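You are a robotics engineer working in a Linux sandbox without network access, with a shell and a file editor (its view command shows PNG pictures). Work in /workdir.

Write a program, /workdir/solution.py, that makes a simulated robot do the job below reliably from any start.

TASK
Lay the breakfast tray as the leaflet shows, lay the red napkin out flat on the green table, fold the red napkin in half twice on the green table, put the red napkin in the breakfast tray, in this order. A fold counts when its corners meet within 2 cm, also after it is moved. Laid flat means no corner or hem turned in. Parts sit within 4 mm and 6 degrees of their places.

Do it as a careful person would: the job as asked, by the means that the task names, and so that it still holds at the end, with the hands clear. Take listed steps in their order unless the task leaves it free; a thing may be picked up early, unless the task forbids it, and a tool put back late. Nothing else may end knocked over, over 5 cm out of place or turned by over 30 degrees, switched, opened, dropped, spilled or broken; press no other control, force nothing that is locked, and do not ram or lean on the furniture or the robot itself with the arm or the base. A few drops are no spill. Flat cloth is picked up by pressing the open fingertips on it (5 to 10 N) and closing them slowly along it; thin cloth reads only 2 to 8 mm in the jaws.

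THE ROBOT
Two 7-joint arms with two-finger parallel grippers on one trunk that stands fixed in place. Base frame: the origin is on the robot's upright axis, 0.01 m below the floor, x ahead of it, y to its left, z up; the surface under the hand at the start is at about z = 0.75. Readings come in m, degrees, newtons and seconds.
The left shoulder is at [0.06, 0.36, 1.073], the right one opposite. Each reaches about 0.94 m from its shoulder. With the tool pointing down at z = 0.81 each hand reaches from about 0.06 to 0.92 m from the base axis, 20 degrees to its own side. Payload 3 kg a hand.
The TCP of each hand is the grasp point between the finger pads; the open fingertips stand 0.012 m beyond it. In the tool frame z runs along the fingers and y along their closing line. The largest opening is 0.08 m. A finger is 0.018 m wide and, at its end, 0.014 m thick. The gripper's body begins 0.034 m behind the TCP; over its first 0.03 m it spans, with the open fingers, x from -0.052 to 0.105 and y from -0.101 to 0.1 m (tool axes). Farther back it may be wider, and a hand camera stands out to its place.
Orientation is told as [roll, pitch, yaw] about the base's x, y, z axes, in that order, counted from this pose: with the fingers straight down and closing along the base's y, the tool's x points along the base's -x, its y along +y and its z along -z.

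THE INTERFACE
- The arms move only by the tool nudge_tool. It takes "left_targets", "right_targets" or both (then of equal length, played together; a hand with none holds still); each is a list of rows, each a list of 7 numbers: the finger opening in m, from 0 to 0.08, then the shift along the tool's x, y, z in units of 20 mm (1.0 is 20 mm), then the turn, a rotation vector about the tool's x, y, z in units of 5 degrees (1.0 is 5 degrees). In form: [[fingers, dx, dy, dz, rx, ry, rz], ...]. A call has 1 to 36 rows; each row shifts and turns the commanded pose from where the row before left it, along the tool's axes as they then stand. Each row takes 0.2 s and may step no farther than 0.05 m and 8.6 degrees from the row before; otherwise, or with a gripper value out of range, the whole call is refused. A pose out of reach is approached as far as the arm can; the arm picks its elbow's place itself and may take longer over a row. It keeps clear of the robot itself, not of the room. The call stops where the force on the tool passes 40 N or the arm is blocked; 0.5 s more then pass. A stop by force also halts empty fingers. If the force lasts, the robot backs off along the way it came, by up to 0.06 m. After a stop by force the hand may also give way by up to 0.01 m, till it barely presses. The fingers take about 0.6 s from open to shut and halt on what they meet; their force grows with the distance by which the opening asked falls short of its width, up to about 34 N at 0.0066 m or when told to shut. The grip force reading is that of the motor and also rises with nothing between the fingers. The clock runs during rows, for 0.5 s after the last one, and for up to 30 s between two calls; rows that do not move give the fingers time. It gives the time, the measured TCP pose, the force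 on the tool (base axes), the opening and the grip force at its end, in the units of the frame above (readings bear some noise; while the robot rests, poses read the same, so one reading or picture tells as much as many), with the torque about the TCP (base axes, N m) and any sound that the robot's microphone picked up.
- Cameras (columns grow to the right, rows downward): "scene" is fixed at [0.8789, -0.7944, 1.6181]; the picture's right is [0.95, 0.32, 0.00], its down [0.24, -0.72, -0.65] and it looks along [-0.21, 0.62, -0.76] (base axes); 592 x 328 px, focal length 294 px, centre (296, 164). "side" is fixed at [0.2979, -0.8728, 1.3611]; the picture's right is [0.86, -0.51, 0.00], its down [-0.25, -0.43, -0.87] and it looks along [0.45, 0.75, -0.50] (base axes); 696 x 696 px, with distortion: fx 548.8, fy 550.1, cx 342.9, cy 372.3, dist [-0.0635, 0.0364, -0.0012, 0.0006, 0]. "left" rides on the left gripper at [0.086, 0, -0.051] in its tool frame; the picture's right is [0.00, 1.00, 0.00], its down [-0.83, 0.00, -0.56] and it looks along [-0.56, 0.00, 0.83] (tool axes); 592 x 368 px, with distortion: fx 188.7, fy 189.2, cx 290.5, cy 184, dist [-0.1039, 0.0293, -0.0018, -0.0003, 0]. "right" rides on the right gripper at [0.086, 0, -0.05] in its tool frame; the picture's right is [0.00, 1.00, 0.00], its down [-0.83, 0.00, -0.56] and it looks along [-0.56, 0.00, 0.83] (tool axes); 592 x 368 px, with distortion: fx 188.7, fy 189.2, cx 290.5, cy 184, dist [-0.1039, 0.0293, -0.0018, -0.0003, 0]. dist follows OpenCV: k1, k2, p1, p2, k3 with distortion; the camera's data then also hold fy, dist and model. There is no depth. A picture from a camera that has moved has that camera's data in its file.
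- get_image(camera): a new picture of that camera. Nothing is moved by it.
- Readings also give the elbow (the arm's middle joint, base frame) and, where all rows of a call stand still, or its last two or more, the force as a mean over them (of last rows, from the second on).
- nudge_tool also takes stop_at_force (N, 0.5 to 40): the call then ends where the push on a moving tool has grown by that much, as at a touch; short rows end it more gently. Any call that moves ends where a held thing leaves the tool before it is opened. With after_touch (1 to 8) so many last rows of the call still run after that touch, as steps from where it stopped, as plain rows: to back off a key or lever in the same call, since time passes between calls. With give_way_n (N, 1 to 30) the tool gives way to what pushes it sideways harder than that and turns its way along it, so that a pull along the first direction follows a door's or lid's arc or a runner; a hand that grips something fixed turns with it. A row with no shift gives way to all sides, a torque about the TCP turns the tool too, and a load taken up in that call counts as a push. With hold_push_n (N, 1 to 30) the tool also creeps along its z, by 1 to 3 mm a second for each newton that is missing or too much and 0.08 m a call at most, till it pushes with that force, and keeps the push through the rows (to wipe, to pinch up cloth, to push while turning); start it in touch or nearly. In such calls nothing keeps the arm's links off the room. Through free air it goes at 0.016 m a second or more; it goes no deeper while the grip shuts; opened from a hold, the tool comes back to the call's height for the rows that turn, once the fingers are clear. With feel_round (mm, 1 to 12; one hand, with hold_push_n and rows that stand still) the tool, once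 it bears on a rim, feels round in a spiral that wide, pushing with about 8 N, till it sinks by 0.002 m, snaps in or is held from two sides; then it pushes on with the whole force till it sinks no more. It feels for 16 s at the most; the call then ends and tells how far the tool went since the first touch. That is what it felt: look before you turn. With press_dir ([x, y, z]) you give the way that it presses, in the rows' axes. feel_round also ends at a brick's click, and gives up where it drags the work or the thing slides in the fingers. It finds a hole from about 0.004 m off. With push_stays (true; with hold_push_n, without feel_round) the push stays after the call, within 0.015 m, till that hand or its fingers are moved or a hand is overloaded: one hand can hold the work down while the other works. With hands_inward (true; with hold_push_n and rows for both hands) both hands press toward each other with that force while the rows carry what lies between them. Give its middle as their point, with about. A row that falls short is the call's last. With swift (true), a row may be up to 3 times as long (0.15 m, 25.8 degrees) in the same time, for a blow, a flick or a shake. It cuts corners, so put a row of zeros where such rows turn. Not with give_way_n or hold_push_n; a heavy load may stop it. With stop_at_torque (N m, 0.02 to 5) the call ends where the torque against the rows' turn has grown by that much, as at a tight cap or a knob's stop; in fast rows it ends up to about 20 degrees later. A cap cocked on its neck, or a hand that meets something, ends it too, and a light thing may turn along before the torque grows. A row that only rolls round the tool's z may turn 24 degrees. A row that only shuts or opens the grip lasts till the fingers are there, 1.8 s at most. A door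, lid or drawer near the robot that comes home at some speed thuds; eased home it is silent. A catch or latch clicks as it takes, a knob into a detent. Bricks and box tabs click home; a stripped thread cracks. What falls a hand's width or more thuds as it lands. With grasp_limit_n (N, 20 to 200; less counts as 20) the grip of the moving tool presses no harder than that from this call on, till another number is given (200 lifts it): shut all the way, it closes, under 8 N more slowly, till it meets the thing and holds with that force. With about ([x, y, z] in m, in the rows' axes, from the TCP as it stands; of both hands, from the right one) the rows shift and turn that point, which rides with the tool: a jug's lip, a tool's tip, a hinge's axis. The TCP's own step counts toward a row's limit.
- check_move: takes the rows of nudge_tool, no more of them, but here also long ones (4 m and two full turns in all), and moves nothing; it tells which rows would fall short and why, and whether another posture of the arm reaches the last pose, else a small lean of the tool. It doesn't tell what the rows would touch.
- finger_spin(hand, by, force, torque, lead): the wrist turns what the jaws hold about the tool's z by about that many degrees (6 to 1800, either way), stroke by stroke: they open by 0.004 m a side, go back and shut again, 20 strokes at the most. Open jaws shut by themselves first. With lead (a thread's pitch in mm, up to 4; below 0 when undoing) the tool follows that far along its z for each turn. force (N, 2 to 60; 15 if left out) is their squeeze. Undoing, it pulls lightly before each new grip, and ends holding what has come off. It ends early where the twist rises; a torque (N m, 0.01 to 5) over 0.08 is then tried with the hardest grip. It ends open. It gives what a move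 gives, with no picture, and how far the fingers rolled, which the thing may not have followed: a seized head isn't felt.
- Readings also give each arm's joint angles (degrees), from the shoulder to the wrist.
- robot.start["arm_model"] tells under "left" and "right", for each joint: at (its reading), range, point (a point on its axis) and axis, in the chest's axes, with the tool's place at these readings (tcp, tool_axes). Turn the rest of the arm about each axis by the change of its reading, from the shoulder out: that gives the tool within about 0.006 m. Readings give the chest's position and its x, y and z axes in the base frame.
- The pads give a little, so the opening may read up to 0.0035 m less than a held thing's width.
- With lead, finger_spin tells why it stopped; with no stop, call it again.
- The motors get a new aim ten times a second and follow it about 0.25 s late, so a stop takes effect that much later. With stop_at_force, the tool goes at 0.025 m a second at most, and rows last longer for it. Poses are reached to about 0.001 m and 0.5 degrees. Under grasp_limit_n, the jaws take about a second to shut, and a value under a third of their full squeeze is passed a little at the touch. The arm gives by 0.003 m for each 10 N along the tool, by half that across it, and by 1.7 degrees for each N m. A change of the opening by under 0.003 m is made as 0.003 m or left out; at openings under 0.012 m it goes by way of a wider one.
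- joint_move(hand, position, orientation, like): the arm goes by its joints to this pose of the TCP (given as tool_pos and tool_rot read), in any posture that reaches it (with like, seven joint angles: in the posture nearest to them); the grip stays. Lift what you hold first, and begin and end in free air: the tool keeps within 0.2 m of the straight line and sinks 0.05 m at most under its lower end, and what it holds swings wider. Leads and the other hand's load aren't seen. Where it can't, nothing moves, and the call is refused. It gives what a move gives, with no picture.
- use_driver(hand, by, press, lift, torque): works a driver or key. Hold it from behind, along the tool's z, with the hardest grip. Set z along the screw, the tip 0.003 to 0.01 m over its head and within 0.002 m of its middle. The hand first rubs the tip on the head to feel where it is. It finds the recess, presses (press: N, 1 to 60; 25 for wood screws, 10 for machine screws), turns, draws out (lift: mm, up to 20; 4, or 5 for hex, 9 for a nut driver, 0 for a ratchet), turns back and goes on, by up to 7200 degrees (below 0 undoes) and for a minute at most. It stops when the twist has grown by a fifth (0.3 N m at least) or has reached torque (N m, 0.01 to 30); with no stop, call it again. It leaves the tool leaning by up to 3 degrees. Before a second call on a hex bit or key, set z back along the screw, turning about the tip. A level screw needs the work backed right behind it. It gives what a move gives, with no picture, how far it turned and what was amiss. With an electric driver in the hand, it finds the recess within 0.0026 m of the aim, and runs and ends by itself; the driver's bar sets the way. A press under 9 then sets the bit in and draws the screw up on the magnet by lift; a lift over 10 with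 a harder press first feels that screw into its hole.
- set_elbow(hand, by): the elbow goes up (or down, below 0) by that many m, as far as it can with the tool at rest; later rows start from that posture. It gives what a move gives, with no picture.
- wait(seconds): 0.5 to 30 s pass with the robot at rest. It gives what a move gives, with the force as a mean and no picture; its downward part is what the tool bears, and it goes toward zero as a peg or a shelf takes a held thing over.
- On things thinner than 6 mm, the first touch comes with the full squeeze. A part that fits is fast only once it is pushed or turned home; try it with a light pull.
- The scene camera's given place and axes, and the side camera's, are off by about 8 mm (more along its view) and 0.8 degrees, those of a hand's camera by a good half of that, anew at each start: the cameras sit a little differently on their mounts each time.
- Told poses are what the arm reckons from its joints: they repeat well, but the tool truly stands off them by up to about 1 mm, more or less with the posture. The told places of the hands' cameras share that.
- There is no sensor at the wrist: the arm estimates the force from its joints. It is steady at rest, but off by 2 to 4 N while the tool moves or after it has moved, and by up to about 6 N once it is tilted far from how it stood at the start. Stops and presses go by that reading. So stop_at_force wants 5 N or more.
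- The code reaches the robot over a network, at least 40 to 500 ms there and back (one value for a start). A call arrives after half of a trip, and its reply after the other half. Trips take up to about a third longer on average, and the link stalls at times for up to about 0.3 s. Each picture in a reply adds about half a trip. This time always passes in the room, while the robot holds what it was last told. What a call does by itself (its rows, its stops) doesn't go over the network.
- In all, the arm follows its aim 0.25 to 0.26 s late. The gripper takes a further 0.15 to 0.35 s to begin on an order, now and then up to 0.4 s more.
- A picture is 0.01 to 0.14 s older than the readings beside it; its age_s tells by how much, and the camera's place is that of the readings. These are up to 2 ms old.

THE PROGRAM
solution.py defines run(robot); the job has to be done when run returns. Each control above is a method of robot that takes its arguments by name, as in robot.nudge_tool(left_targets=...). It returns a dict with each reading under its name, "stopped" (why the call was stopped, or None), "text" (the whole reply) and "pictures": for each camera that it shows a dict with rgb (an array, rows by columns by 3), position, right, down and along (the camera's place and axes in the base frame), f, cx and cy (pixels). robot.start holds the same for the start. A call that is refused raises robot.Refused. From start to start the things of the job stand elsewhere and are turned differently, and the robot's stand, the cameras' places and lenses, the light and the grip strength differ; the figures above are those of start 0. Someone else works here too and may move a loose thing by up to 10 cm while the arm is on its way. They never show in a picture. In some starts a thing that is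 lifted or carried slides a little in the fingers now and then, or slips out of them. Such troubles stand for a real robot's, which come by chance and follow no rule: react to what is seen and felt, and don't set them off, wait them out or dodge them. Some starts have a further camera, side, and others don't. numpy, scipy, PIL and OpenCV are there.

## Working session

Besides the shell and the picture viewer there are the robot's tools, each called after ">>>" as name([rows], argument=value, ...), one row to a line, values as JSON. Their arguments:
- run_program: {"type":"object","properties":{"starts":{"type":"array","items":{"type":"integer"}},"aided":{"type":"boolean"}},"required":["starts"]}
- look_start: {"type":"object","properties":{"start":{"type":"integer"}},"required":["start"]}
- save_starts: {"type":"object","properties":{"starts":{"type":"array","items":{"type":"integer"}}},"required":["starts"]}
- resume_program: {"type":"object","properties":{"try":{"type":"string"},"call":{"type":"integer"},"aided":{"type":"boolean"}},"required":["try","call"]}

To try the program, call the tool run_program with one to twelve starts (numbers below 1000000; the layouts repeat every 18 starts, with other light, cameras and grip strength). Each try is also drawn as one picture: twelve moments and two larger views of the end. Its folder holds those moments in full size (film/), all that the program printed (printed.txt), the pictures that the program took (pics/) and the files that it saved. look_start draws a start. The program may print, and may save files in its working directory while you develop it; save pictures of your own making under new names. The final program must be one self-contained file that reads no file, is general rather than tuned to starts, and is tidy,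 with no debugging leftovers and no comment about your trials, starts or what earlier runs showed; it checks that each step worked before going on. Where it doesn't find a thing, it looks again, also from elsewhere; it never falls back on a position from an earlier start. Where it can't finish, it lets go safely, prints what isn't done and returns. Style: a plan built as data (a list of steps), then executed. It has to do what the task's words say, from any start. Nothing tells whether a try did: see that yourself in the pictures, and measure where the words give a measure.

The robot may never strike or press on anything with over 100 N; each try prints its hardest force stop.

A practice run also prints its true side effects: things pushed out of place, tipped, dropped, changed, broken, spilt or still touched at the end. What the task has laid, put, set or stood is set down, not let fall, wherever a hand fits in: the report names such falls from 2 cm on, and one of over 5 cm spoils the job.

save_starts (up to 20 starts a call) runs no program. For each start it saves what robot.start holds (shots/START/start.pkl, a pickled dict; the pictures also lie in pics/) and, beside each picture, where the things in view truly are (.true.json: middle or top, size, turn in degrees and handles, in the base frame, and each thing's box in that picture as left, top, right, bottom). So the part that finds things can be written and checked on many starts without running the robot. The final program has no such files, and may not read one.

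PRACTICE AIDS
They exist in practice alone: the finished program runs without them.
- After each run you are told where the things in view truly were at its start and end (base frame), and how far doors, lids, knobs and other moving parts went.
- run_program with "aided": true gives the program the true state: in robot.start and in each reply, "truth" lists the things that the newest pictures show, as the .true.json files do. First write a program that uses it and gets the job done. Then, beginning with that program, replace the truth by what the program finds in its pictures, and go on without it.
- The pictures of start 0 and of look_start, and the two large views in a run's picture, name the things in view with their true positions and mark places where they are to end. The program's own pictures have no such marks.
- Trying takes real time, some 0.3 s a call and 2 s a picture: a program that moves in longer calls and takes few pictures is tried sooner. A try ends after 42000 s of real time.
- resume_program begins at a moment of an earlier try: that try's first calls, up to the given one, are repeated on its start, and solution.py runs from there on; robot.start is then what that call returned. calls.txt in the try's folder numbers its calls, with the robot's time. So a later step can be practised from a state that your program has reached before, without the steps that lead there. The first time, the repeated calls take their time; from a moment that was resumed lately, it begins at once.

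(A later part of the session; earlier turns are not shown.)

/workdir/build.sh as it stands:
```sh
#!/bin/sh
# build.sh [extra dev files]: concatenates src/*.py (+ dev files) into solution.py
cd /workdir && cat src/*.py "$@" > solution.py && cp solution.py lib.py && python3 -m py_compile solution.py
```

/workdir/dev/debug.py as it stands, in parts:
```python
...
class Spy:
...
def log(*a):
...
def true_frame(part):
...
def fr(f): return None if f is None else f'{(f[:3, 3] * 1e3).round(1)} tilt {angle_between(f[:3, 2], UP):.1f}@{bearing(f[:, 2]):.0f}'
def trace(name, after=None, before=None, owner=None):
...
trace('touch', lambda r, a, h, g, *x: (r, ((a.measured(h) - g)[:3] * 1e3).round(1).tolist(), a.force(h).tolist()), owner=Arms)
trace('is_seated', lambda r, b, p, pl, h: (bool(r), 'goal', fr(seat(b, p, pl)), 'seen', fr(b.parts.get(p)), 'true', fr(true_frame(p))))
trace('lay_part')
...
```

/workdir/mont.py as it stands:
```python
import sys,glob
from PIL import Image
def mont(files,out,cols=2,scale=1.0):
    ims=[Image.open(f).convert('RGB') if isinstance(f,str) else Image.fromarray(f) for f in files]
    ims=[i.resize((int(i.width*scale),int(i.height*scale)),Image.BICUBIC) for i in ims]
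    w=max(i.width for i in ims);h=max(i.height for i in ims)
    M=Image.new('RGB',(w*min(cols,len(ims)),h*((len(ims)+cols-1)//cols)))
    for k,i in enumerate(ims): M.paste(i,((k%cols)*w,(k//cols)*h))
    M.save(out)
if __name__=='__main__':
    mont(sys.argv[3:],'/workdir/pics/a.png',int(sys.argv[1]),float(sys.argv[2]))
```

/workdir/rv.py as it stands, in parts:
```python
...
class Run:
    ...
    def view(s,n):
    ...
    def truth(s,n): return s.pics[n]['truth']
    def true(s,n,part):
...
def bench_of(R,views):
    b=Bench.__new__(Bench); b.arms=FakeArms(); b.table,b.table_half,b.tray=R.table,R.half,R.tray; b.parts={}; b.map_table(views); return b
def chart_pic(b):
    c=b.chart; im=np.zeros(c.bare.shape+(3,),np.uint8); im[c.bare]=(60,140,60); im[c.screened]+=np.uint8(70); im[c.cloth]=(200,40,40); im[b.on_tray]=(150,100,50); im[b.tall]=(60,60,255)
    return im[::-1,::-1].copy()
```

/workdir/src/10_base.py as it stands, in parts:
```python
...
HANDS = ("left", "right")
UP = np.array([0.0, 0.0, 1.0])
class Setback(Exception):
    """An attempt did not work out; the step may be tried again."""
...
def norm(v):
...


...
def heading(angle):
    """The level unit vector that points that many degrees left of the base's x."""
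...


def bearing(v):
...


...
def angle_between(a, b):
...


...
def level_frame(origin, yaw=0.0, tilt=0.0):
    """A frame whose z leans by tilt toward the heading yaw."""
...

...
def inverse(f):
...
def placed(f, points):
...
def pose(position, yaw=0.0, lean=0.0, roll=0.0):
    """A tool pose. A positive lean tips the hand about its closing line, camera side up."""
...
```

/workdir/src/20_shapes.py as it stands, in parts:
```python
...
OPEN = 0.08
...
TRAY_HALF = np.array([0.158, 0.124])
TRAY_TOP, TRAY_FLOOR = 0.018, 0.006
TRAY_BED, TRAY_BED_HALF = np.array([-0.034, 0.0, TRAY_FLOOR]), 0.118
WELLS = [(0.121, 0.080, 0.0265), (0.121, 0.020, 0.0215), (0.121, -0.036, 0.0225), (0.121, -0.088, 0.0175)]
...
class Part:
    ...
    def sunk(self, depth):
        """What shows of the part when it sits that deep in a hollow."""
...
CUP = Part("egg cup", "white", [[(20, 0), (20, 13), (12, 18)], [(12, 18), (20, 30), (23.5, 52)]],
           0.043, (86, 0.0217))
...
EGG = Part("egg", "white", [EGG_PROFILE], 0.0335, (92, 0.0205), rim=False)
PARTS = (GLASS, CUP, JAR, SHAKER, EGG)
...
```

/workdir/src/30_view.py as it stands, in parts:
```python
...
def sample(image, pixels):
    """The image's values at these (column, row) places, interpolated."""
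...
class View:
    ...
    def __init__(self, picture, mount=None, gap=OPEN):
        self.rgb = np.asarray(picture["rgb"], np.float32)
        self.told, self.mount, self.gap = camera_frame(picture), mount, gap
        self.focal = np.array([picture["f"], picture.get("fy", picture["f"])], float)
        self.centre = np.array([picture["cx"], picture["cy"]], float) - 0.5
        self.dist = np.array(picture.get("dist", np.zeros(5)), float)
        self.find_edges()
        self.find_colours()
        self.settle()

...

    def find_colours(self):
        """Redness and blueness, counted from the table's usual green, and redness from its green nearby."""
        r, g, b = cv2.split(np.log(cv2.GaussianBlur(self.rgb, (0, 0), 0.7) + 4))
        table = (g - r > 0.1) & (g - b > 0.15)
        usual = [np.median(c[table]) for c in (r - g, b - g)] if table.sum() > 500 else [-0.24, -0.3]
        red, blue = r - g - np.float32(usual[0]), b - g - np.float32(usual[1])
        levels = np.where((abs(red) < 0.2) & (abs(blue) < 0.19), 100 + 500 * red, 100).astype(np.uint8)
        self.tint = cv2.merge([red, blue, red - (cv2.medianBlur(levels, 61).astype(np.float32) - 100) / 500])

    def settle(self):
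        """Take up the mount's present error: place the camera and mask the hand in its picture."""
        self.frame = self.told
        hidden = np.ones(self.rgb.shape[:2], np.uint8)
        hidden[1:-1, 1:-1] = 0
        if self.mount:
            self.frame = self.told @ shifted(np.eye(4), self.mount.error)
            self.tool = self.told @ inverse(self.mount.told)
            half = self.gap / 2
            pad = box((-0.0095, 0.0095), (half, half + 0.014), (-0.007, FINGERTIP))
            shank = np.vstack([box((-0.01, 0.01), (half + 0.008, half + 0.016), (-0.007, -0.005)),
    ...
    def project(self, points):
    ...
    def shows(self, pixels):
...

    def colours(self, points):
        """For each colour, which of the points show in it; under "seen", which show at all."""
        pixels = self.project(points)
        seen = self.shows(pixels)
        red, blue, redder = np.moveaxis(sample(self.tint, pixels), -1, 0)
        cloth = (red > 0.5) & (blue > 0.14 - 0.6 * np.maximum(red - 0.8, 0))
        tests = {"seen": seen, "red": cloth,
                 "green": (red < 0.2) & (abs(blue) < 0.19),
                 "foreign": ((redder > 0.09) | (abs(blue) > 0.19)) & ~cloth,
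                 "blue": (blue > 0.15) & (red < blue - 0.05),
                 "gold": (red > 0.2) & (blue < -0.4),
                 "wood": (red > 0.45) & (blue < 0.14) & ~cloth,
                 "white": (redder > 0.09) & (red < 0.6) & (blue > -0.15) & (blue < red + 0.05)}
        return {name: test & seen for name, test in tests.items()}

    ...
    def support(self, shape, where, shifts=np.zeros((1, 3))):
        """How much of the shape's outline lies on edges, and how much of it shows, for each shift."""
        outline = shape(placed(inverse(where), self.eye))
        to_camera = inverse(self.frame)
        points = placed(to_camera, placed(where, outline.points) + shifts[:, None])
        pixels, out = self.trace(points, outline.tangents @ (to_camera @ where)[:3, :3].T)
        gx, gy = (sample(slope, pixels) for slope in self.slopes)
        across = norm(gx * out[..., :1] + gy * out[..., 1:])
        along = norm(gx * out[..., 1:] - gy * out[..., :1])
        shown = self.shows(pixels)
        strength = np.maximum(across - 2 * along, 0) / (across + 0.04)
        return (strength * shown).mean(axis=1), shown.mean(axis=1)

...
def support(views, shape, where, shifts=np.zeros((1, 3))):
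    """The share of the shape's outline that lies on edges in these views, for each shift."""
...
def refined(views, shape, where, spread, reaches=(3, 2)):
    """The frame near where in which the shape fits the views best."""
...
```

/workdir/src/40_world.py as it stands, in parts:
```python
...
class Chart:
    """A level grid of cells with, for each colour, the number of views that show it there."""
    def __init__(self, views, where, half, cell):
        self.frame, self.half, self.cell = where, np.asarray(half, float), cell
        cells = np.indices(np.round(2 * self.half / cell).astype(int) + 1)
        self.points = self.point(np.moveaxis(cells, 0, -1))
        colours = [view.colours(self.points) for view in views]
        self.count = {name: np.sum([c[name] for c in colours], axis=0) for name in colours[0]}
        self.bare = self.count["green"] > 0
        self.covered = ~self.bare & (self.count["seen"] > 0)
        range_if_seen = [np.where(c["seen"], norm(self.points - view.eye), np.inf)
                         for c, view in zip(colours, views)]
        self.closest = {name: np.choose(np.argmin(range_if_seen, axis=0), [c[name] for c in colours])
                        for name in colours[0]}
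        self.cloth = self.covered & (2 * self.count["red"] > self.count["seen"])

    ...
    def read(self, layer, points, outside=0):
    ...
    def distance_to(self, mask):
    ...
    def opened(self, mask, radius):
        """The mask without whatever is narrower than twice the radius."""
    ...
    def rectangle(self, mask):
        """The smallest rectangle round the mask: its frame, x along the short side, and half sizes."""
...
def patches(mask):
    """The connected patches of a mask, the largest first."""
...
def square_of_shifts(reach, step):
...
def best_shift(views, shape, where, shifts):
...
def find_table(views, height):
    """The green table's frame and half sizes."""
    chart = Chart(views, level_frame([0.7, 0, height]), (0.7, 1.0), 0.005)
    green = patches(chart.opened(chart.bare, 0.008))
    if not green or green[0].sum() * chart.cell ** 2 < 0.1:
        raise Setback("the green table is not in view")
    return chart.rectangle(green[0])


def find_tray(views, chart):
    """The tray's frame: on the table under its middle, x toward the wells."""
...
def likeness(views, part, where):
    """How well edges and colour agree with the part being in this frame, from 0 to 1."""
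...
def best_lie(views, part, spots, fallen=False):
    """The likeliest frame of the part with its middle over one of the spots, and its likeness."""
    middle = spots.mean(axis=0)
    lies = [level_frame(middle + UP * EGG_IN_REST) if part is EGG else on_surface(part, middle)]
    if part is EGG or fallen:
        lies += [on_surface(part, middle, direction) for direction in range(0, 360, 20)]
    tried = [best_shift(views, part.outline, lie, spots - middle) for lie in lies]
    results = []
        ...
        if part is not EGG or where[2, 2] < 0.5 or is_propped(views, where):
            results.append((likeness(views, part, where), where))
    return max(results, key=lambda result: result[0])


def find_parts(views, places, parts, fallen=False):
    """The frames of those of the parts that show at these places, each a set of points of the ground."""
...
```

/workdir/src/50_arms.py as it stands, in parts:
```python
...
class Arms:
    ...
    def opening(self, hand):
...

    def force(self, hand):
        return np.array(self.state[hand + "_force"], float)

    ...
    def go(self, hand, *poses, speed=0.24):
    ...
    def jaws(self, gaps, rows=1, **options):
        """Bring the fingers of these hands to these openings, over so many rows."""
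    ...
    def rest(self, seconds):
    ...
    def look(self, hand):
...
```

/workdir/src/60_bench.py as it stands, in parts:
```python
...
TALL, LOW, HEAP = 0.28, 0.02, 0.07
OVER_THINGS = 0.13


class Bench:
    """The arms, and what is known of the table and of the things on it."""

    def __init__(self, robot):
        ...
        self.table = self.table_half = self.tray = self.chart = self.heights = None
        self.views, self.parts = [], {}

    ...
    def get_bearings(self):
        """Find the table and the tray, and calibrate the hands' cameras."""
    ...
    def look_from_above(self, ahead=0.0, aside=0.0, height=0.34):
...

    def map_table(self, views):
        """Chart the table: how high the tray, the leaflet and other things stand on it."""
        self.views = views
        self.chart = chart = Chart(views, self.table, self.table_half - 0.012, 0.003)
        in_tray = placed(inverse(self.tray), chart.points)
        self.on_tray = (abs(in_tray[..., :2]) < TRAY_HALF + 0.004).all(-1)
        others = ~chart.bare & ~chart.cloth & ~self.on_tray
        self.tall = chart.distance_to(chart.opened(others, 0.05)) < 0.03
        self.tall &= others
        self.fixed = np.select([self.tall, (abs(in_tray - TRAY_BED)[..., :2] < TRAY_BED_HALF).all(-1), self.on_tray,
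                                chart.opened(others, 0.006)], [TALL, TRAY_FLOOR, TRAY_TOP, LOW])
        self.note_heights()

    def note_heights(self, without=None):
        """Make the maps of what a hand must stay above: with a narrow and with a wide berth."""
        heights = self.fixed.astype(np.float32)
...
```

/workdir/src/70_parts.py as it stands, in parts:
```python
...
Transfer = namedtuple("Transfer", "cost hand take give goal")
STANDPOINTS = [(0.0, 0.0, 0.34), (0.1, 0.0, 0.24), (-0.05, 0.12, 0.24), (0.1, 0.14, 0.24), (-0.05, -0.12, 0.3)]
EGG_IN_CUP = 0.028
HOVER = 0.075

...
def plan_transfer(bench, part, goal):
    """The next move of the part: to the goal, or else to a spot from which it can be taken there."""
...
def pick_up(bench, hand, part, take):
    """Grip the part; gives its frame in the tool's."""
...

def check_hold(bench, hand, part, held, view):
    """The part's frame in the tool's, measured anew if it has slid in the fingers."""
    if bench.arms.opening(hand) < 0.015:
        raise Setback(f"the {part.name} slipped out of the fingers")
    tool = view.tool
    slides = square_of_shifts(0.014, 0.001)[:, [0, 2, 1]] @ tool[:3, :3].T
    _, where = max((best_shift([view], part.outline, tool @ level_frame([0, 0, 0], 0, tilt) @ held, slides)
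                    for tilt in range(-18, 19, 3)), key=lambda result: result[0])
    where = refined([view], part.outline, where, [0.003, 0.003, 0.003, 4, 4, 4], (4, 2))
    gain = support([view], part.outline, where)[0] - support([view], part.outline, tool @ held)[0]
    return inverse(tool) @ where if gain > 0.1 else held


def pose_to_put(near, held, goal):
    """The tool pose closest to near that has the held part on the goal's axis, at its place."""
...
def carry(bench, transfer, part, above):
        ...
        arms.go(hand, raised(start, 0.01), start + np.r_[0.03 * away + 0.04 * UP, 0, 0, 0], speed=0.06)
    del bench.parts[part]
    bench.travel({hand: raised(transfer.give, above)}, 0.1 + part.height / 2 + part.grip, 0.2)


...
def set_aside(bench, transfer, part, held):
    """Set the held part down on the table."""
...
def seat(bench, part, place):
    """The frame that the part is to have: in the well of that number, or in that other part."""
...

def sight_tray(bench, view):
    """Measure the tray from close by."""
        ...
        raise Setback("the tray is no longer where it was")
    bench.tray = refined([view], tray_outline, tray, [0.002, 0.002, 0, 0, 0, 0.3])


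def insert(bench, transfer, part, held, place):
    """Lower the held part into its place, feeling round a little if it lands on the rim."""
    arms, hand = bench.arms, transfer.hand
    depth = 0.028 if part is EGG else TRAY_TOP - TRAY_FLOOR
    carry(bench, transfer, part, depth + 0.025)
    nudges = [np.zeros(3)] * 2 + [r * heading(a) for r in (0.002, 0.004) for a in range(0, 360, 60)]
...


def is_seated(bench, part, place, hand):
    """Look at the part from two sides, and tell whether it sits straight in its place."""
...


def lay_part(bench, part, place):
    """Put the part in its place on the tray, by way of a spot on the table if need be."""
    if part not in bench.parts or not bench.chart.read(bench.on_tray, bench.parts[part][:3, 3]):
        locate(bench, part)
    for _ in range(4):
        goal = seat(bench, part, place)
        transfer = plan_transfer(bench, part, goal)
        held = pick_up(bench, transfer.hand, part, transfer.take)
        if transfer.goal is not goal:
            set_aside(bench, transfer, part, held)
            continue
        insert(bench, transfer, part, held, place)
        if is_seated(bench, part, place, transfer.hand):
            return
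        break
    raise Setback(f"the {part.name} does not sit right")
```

```bash
cd /workdir && cat > ed.py <<'EOF'
def sub(f,a,b):
    s=open(f).read(); assert s.count(a)==1,(f,a,s.count(a)); open(f,'w').write(s.replace(a,b))
def fn(f,name,new):
    """replace the def/class `name` (top-level, or method if name starts with '.') with new text"""
    import ast
    s=open(f).read(); L=s.split('\n'); t=ast.parse(s)
    nodes=[n for n in (ast.walk(t) if name[0]=='.' else t.body) if getattr(n,'name',None)==name.lstrip('.') and isinstance(n,(ast.FunctionDef,ast.ClassDef)) and (n.col_offset>0)==(name[0]=='.')]
    assert len(nodes)==1,(name,len(nodes)); n=nodes[0]
    if new.strip(): L[n.lineno-1:n.end_lineno]=new.strip('\n').split('\n')
    else:
        e=n.end_lineno
        while e<len(L) and not L[e].strip(): e+=1
        L[n.lineno-1:e]=[]
    open(f,'w').write('\n'.join(L))
EOF
python3 - <<'EOF'
import sys; sys.path.insert(0,'/workdir')
from ed import *
B='src/60_bench.py'; P='src/70_parts.py'
sub(B,"OVER_THINGS = 0.13\n","""OVER_THINGS = 0.13
STANDPOINTS = [[(0.0, 0.0, 0.34), (0.09, 0.08, 0.34)],
               [(-0.06, -0.08, 0.3), (0.12, 0.0, 0.24)],
               [(-0.05, 0.14, 0.24), (0.12, 0.15, 0.24), (0.0, -0.12, 0.34)]]
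""")
sub(B,"self.views, self.parts = [], {}","self.views, self.parts, self.laid = [], {}, set()")
fn(B,'.survey','''
    def survey(self, standpoints):
        views = [view for standpoint in standpoints for view in self.look_from_above(*standpoint)]
        if support(views, tray_border, self.tray)[0] < 0.25:
            tray = find_tray(views, Chart(views, self.table, self.table_half - 0.02, 0.003))
            tray[2, 3] = self.top
            self.note_tray(tray)
        self.map_table(views)

    def note_tray(self, tray):
        for part in self.laid:
            self.parts[part] = tray @ inverse(self.tray) @ self.parts[part]
        self.tray = tray
''')
fn(B,'.map_table','''
    def map_table(self, views):
        """Chart the table: how high the tray, the leaflet and other things stand on it."""
        self.views = views
        self.chart = chart = Chart(views, self.table, self.table_half - 0.012, 0.003)
        in_tray = placed(inverse(self.tray), chart.points)[..., :2]
        self.on_tray = (abs(in_tray) < TRAY_HALF + 0.004).all(-1)
        hollow = (abs(in_tray - TRAY_BED[:2]) < TRAY_BED_HALF).all(-1)
        hollow |= np.any([norm(in_tray - well[:2]) < 0.004 for well in WELLS], axis=0)
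        self.ground = np.select([hollow, self.on_tray], [TRAY_FLOOR, TRAY_TOP])
        others = ~chart.bare & ~chart.cloth & ~self.on_tray
        self.tall = others & (chart.distance_to(chart.opened(others, 0.05)) < 0.025)
        self.fixed = np.select([self.tall, chart.opened(others, 0.006)], [TALL, LOW], self.ground)
        self.note_heights()
''')
sub(P,'''STANDPOINTS = [(0.0, 0.0, 0.34), (0.1, 0.0, 0.24), (-0.05, 0.12, 0.24), (0.1, 0.14, 0.24), (-0.05, -0.12, 0.3)]
EGG_IN_CUP = 0.028
''','''EGG_IN_CUP = 0.038
''')
fn(P,'locate','''
def places_to_search(bench, on_tray_too):
    """Patches of ground round whatever looks neither like the table, the napkin nor the tray."""
    chart = bench.chart
    things = chart.closest["foreign"] & (chart.distance_to(bench.tall | bench.on_tray) > 0.008)
    if on_tray_too:
        things |= bench.on_tray & ~chart.closest["wood"] & ~chart.closest["red"]
    free = np.all([norm((chart.points - bench.parts[part][:3, 3])[..., :2]) > 0.034 for part in bench.laid], axis=0)
    ground = chart.points + UP * bench.ground[..., None]
    places = [ground[free & (chart.distance_to(patch) < 0.018)] for patch in patches(chart.opened(things, 0.007))]
    return [spots for spots in places if len(spots)][:12]


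def locate(bench, part):
    """Find the part: from further standpoints, lying down and on the tray if need be."""
    loose = [p for p in PARTS if p not in bench.laid]
    for standpoints in STANDPOINTS:
        bench.survey(standpoints)
        for anywhere in (False, True):
            found = find_parts(bench.views, places_to_search(bench, anywhere), loose, fallen=anywhere)
            bench.parts = {**{p: bench.parts[p] for p in bench.laid}, **found}
            if part in found and (anywhere or len(found) == len(loose)):
                return
    raise Setback(f"the {part.name} is nowhere to be seen")
''')
fn(P,'check_hold','''
def check_hold(bench, hand, part, held, view):
    """The part's frame in the tool's, measured anew if it has slid in the fingers."""
    if bench.arms.opening(hand) < 0.015:
        raise Setback(f"the {part.name} slipped out of the fingers")
    tool = view.tool
    slides = square_of_shifts(0.014, 0.001)[:, [0, 2, 1]] @ tool[:3, :3].T
    guesses = [(support([view], part.outline, tool @ held)[0] + 0.1, held)]
    for tilt in range(-20, 21, 5):
        _, where = best_shift([view], part.outline, tool @ level_frame([0, 0, 0], 0, tilt) @ held, slides)
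        where = refined([view], part.outline, where, [0.003, 0.003, 0.003, 3, 3, 3], (4, 2))
        guesses.append((support([view], part.outline, where)[0] - abs(tilt) / 400, inverse(tool) @ where))
    return max(guesses, key=lambda guess: guess[0])[1]
''')
sub(P,"    del bench.parts[part]\n","    bench.parts.pop(part, None)\n")
sub(P,"    bench.tray = refined([view], tray_outline, tray, [0.002, 0.002, 0, 0, 0, 0.3])","    bench.note_tray(refined([view], tray_outline, tray, [0.002, 0.002, 0, 0, 0, 0.3]))")
sub(P,'''def sight_tray(''','''def seat_depth(part):
    return (CUP.height + EGG.height) / 2 - EGG_IN_CUP if part is EGG else TRAY_TOP - TRAY_FLOOR


def sight_tray(''')
sub(P,"    depth = 0.028 if part is EGG else TRAY_TOP - TRAY_FLOOR\n","    depth = seat_depth(part)\n")
fn(P,'is_seated','''
def seen_in_seat(bench, part, place, hand):
    """The frame in which the part shows in its place. An egg may sit askew, so it is viewed from the side."""
    arms = bench.arms
    views, top = [arms.look(hand)], part.sunk(seat_depth(part))
    sight_tray(bench, views[0])
    goal = seat(bench, part, place)
    for yaw in (0, 80) if part is EGG else ():
        yaw += bearing(bench.tray[:, 0])
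        arms.go(hand, pose(goal[:3, 3] + 0.07 * UP - 0.015 * heading(yaw), yaw, -20))
        views.append(arms.look(hand))
    _, where = best_shift(views, top.outline, goal, square_of_shifts(0.008, 0.001))
    spread = [0.003, 0.003, 0.003, 10, 10, 0] if part is EGG else [0.003, 0.003, 0, 0, 0, 0]
    where = refined(views, top.outline, where, spread, (5, 3, 2))
    if likeness(views, top, where) < 0.25 or norm(where[:2, 3] - goal[:2, 3]) > (0.008 if part is EGG else 0.0035):
        raise Setback(f"the {part.name} does not sit in its place")
    return where
''')
fn(P,'lay_part','''
def lay_part(bench, part, place):
    """Put the part in its place on the tray, by way of a spot on the table if need be."""
    locate(bench, part)
    for _ in range(5):
        origin, goal = bench.parts[part], seat(bench, part, place)
        transfer = plan_transfer(bench, part, goal)
        held = pick_up(bench, transfer.hand, part, transfer.take)
        try:
            if transfer.goal is not goal:
                set_aside(bench, transfer, part, held)
                continue
            insert(bench, transfer, part, held, place)
        except Setback:
            if bench.arms.is_gripping(transfer.hand):
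                set_aside(bench, transfer._replace(give=transfer.take, goal=origin), part, held)
            raise
        bench.parts[part] = seen_in_seat(bench, part, place, transfer.hand)
        if angle_between(bench.parts[part][:3, 2], UP) < 4:
            return bench.laid.add(part)
    raise Setback(f"the {part.name} does not sit straight")
''')
sub('src/50_arms.py','''    def force(self, hand):''','''    def is_gripping(self, hand):
        """Whether the fingers, told to shut, stay apart on something solid."""
        self.rest(1.5)
        return self.gap[hand] == 0 and self.opening(hand) > 0.015

    def force(self, hand):''')
D='dev/debug.py'
s=open(D).read().split('\n')
s=[l if not l.startswith("trace('is_seated'") else "trace('seen_in_seat', lambda r, b, p, pl, h: ('goal', fr(seat(b, p, pl)), 'seen', fr(r), 'true', fr(true_frame(p))))" for l in s]
open(D,'w').write('\n'.join(s))
EOF
cat > dev/r1.py <<'EOF'
@spied
def run(robot):
    b = Bench(robot); b.get_bearings(); log('top', b.top, Spy.me.truth['green table_top'], fr(b.tray), bearing(b.table[:, 0]))
    for part, place in zip(PARTS, (0, 1, 2, 3, CUP)):
        for k in range(4):
            try: lay_part(b, part, place); break
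            except Setback as e:
                print(e)
                b.arms.jaws(dict.fromkeys(HANDS, OPEN))
        else: return
    b.arms.jaws(dict.fromkeys(HANDS, OPEN))
    b.survey(STANDPOINTS[0]); print('laid')
EOF
./build.sh dev/debug.py dev/r1.py && cat > t1.py <<'EOF'
from rv import *
import time
for s,ns in ((0,(18,19)),(10,(16,17)),(3,None)):
    R=Run(f'runs/008_start{s}')
    if ns is None: ks=sorted(R.pics); ns=ks[9:11]
    V=[R.view(n) for n in ns]; b=bench_of(R,V); b.laid=set()
    for anyw in (False,True):
        t0=time.time(); pl=places_to_search(b,anyw); F=find_parts(V,pl,PARTS,anyw)
        print(s,len(pl),round(time.time()-t0,1),[(p.name,((f[:3,3]-R.true(ns[-1],p)[:3,3])*1e3).round(0)) for p,f in F.items()])
EOF
sed -i 's/im\[c.screened\]/im[c.closest["foreign"]]/' rv.py; OMP_NUM_THREADS=1 python3 t1.py
```

```text
0 7 4.4 [('honey jar', array([ 0.,  1., -1.])), ('egg', array([-1.,  0., -1.])), ('juice glass', array([ 1.,  0., -1.])), ('salt shaker', array([ 0.,  1., -1.]))]
0 10 21.3 [('honey jar', array([ 0.,  1., -1.])), ('egg', array([-1.,  0., -1.])), ('juice glass', array([ 1.,  0., -1.])), ('salt shaker', array([ 0.,  1., -1.]))]
10 12 5.8 [('egg', array([ 1., -0.,  1.])), ('honey jar', array([ 1., -0.,  0.])), ('egg cup', array([2., 1., 0.])), ('juice glass', array([ 1., -3.,  0.])), ('salt shaker', array([ 0., -0.,  0.]))]
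10 12 21.5 [('egg', array([ 1., -0.,  1.])), ('honey jar', array([ 1., -0.,  0.])), ('egg cup', array([2., 1., 0.])), ('juice glass', array([ 1., -3.,  0.])), ('salt shaker', array([ 0., -0.,  0.]))]
3 11 6.5 [('egg cup', array([ 1., -0., -1.])), ('egg', array([ 1., -1., -0.])), ('honey jar', array([ 1., -0., -1.])), ('juice glass', array([ 1., -3., -1.])), ('salt shaker', array([ 2.,  1., -1.]))]
3 12 24.3 [('egg cup', array([ 1., -0., -1.])), ('egg', array([ 1., -1., -0.])), ('honey jar', array([ 1., -0., -1.])), ('juice glass', array([ 1., -3., -1.])), ('salt shaker', array([-75.,  54., -17.]))]
```

```bash
cd /workdir && cat > t1.py <<'EOF'
from rv import *
import time
ims=[]
for s,ns in ((0,(18,19)),(3,None)):
    R=Run(f'runs/008_start{s}')
    if ns is None: ks=sorted(R.pics); ns=ks[9:11]
    V=[R.view(n) for n in ns]; b=bench_of(R,V); b.laid=set()
    ims+=[V[0].rgb.astype(np.uint8),cv2.resize(chart_pic(b),None,fx=1.7,fy=1.7,interpolation=0)]
    for pl in places_to_search(b,False):
        m=pl.mean(0); tr=[p.name for p in PARTS if norm(R.true(ns[-1],p)[:2,3]-m[:2])<.04]
        print(s,m[:2].round(2),len(pl),tr,np.array([[best_lie(V,p,pl,f)[0] for p in PARTS] for f in (False,True)]).round(2).tolist())
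mont(ims,'pics/a.png',2)
EOF
OMP_NUM_THREADS=1 python3 t1.py
```

```text
0 [0.65 0.4 ] 1026 ['juice glass'] [[0.54, 0.08, 0.08, 0.07, 0.1], [0.54, 0.08, 0.08, 0.07, 0.1]]
0 [0.51 0.44] 1020 [] [[0.04, 0.2, 0.08, 0.2, 0.27], [0.11, 0.32, 0.17, 0.2, 0.27]]
0 [0.47 0.14] 835 ['honey jar'] [[0.05, 0.14, 0.64, 0.14, 0.23], [0.05, 0.21, 0.64, 0.18, 0.23]]
0 [0.76 0.22] 850 ['egg cup'] [[0.05, 0.3, 0.06, 0.22, 0.28], [0.07, 0.3, 0.07, 0.22, 0.28]]
0 [0.52 0.32] 733 ['egg'] [[0.05, 0.3, 0.11, 0.31, 0.55], [0.05, 0.3, 0.11, 0.31, 0.55]]
0 [0.8  0.35] 748 ['salt shaker'] [[0.03, 0.14, 0.05, 0.41, 0.14], [0.05, 0.17, 0.05, 0.41, 0.14]]
0 [0.82 0.44] 471 [] [[0.03, 0.09, 0.03, 0.14, 0.13], [0.03, 0.14, 0.07, 0.19, 0.13]]
3 [0.24 0.14] 2256 [] [[0.04, 0.11, 0.04, 0.16, 0.21], [0.12, 0.2, 0.1, 0.43, 0.21]]
3 [ 0.26 -0.34] 1949 [] [[0.08, 0.16, 0.06, 0.27, 0.22], [0.12, 0.24, 0.09, 0.3, 0.22]]
3 [0.76 0.27] 1361 [] [[0.51, 0.05, 0.06, 0.07, 0.07], [0.51, 0.06, 0.07, 0.07, 0.07]]
3 [0.33 0.34] 1021 [] [[0.04, 0.15, 0.07, 0.07, 0.14], [0.1, 0.15, 0.16, 0.07, 0.14]]
3 [0.6  0.23] 749 ['egg'] [[0.04, 0.22, 0.06, 0.16, 0.61], [0.05, 0.23, 0.07, 0.22, 0.61]]
3 [0.41 0.21] 749 ['egg cup'] [[0.06, 0.62, 0.14, 0.3, 0.33], [0.06, 0.62, 0.14, 0.3, 0.33]]
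3 [0.53 0.16] 701 ['honey jar'] [[0.03, 0.17, 0.6, 0.13, 0.21], [0.05, 0.17, 0.6, 0.16, 0.21]]
3 [0.78 0.39] 618 [] [[0.03, 0.05, 0.02, 0.09, 0.04], [0.13, 0.05, 0.04, 0.09, 0.04]]
3 [ 0.71 -0.25] 560 [] [[0.03, 0.14, 0.05, 0.21, 0.2], [0.08, 0.19, 0.08, 0.27, 0.2]]
3 [0.28 0.17] 441 ['salt shaker'] [[0.05, 0.15, 0.05, 0.34, 0.15], [0.1, 0.15, 0.06, 0.34, 0.15]]
3 [ 0.93 -0.07] 242 [] [[0.02, 0.09, 0.02, 0.03, 0.15], [0.05, 0.17, 0.07, 0.37, 0.15]]
```

View /workdir/pics/a.png

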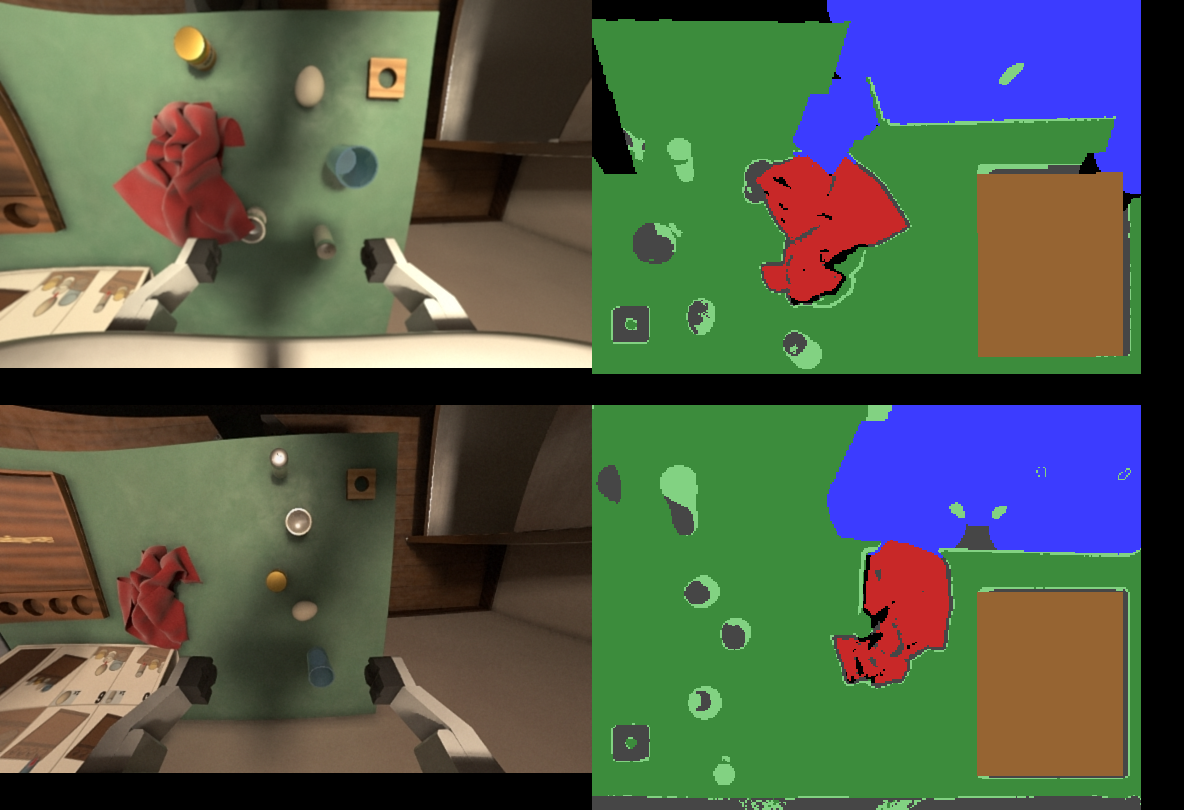

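```bash
cd /workdir && python3 - <<'EOF'
from ed import *
V='src/30_view.py'; W='src/40_world.py'; P='src/70_parts.py'
fn(V,'.find_colours','''
    def find_colours(self):
        """A mask for each colour. Tints are counted from the table's green, which takes out the cast."""
        r, g, b = cv2.split(np.log(cv2.GaussianBlur(self.rgb, (0, 0), 0.7) + 4))
        table = (g - r > 0.1) & (g - b > 0.15)
        usual = [np.median(c[table]) for c in (r - g, b - g)] if table.sum() > 500 else [-0.24, -0.3]
        red, blue = r - g - np.float32(usual[0]), b - g - np.float32(usual[1])
        green = (red < 0.2) & (abs(blue) < 0.19)
        levels = np.clip(100 + 500 * red * green, 0, 255).astype(np.uint8)
        redder = red - (cv2.medianBlur(levels, 61) - 100.0) / 500 > 0.09
        cloth = (red > 0.5) & (blue > 0.14 - 0.6 * np.maximum(red - 0.8, 0))
        masks = {"green": green, "red": cloth,
                 "foreign": (redder | ~green) & ~cloth,
                 "blue": (blue > 0.15) & (red < blue - 0.05),
                 "gold": (red > 0.2) & (blue < -0.4),
                 "wood": (red > 0.45) & (blue < 0.14) & ~cloth,
                 "white": redder & (red < 0.6) & (blue > -0.15) & (blue < red + 0.05)}
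        self.masks = {name: mask.astype(np.float32) for name, mask in masks.items()}
''')
fn(V,'.colours','''
    def colours(self, points):
        """For each colour, which of the points show in it; under "seen", which show at all."""
        pixels = self.project(points)
        seen = self.shows(pixels)
        return {"seen": seen, **{name: seen & (sample(mask, pixels) > 0.5) for name, mask in self.masks.items()}}
''')
sub(V,"        shown = self.shows(pixels)\n","        shown = self.shows(pixels) & (sample(self.masks[\"red\"], pixels - 2.5 * out) < 0.5)\n")
sub(W,"patches(chart.opened(chart.bare, 0.008))","patches(chart.opened(2 * chart.count[\"green\"] > chart.count[\"seen\"], 0.012))")
sub(W,'''    if not green or green[0].sum() * chart.cell ** 2 < 0.1:
        raise Setback("the green table is not in view")
    return chart.rectangle(green[0])''','''    if not green or green[0].sum() * chart.cell ** 2 < 0.1:
        raise Setback("the green table is not in view")
    return chart.rectangle(green[0])''')
sub(W,"results.append((likeness(views, part, where), where))","results.append((likeness(views, part, where) * (1 if part is EGG or where[2, 2] > 0.5 else 0.8), where))")
EOF
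./build.sh dev/debug.py dev/r1.py; cat > t2.py <<'EOF'
from rv import *
ims=[]
for s in (0,3,10):
    R=Run(f'runs/008_start{s}'); ks=sorted(R.pics); V=[R.view(n) for n in ks[5:7]]
    tb,h=find_table(V,R.tray[2,3]); print(tb[:3,3],bearing(tb[:,0]),h,R.truth(ks[6])['green table_top'])
    chart = Chart(V, level_frame([0.7, 0, R.tray[2,3]]), (0.7, 1.0), 0.005)
    ims.append(np.dstack([chart.count['seen']*60,chart.count['green']*120,chart.count['seen']*0]).astype(np.uint8)[::-1,::-1])
mont(ims,'pics/a.png',3)
EOF
OMP_NUM_THREADS=1 python3 t2.py
```

```text
[0.755  0.0257 0.7489] 0.6740402556053767 [0.3408 0.4935] {'name': 'green table', 'top': [0.765, 0.029, 0.75], 'size': [0.96, 0.68], 'yaw': -89.0}
[ 0.6019 -0.0683  0.7443] 2.3215230393296338 [0.3518 0.4941] {'name': 'green table', 'top': [0.6, -0.063, 0.745], 'size': [0.96, 0.68], 'yaw': -87.0}
[ 0.5648 -0.1454  0.7384] -1.558686229677818 [0.3526 0.4923] {'name': 'green table', 'top': [0.563, -0.142, 0.738], 'size': [0.96, 0.68], 'yaw': -91.0}
```

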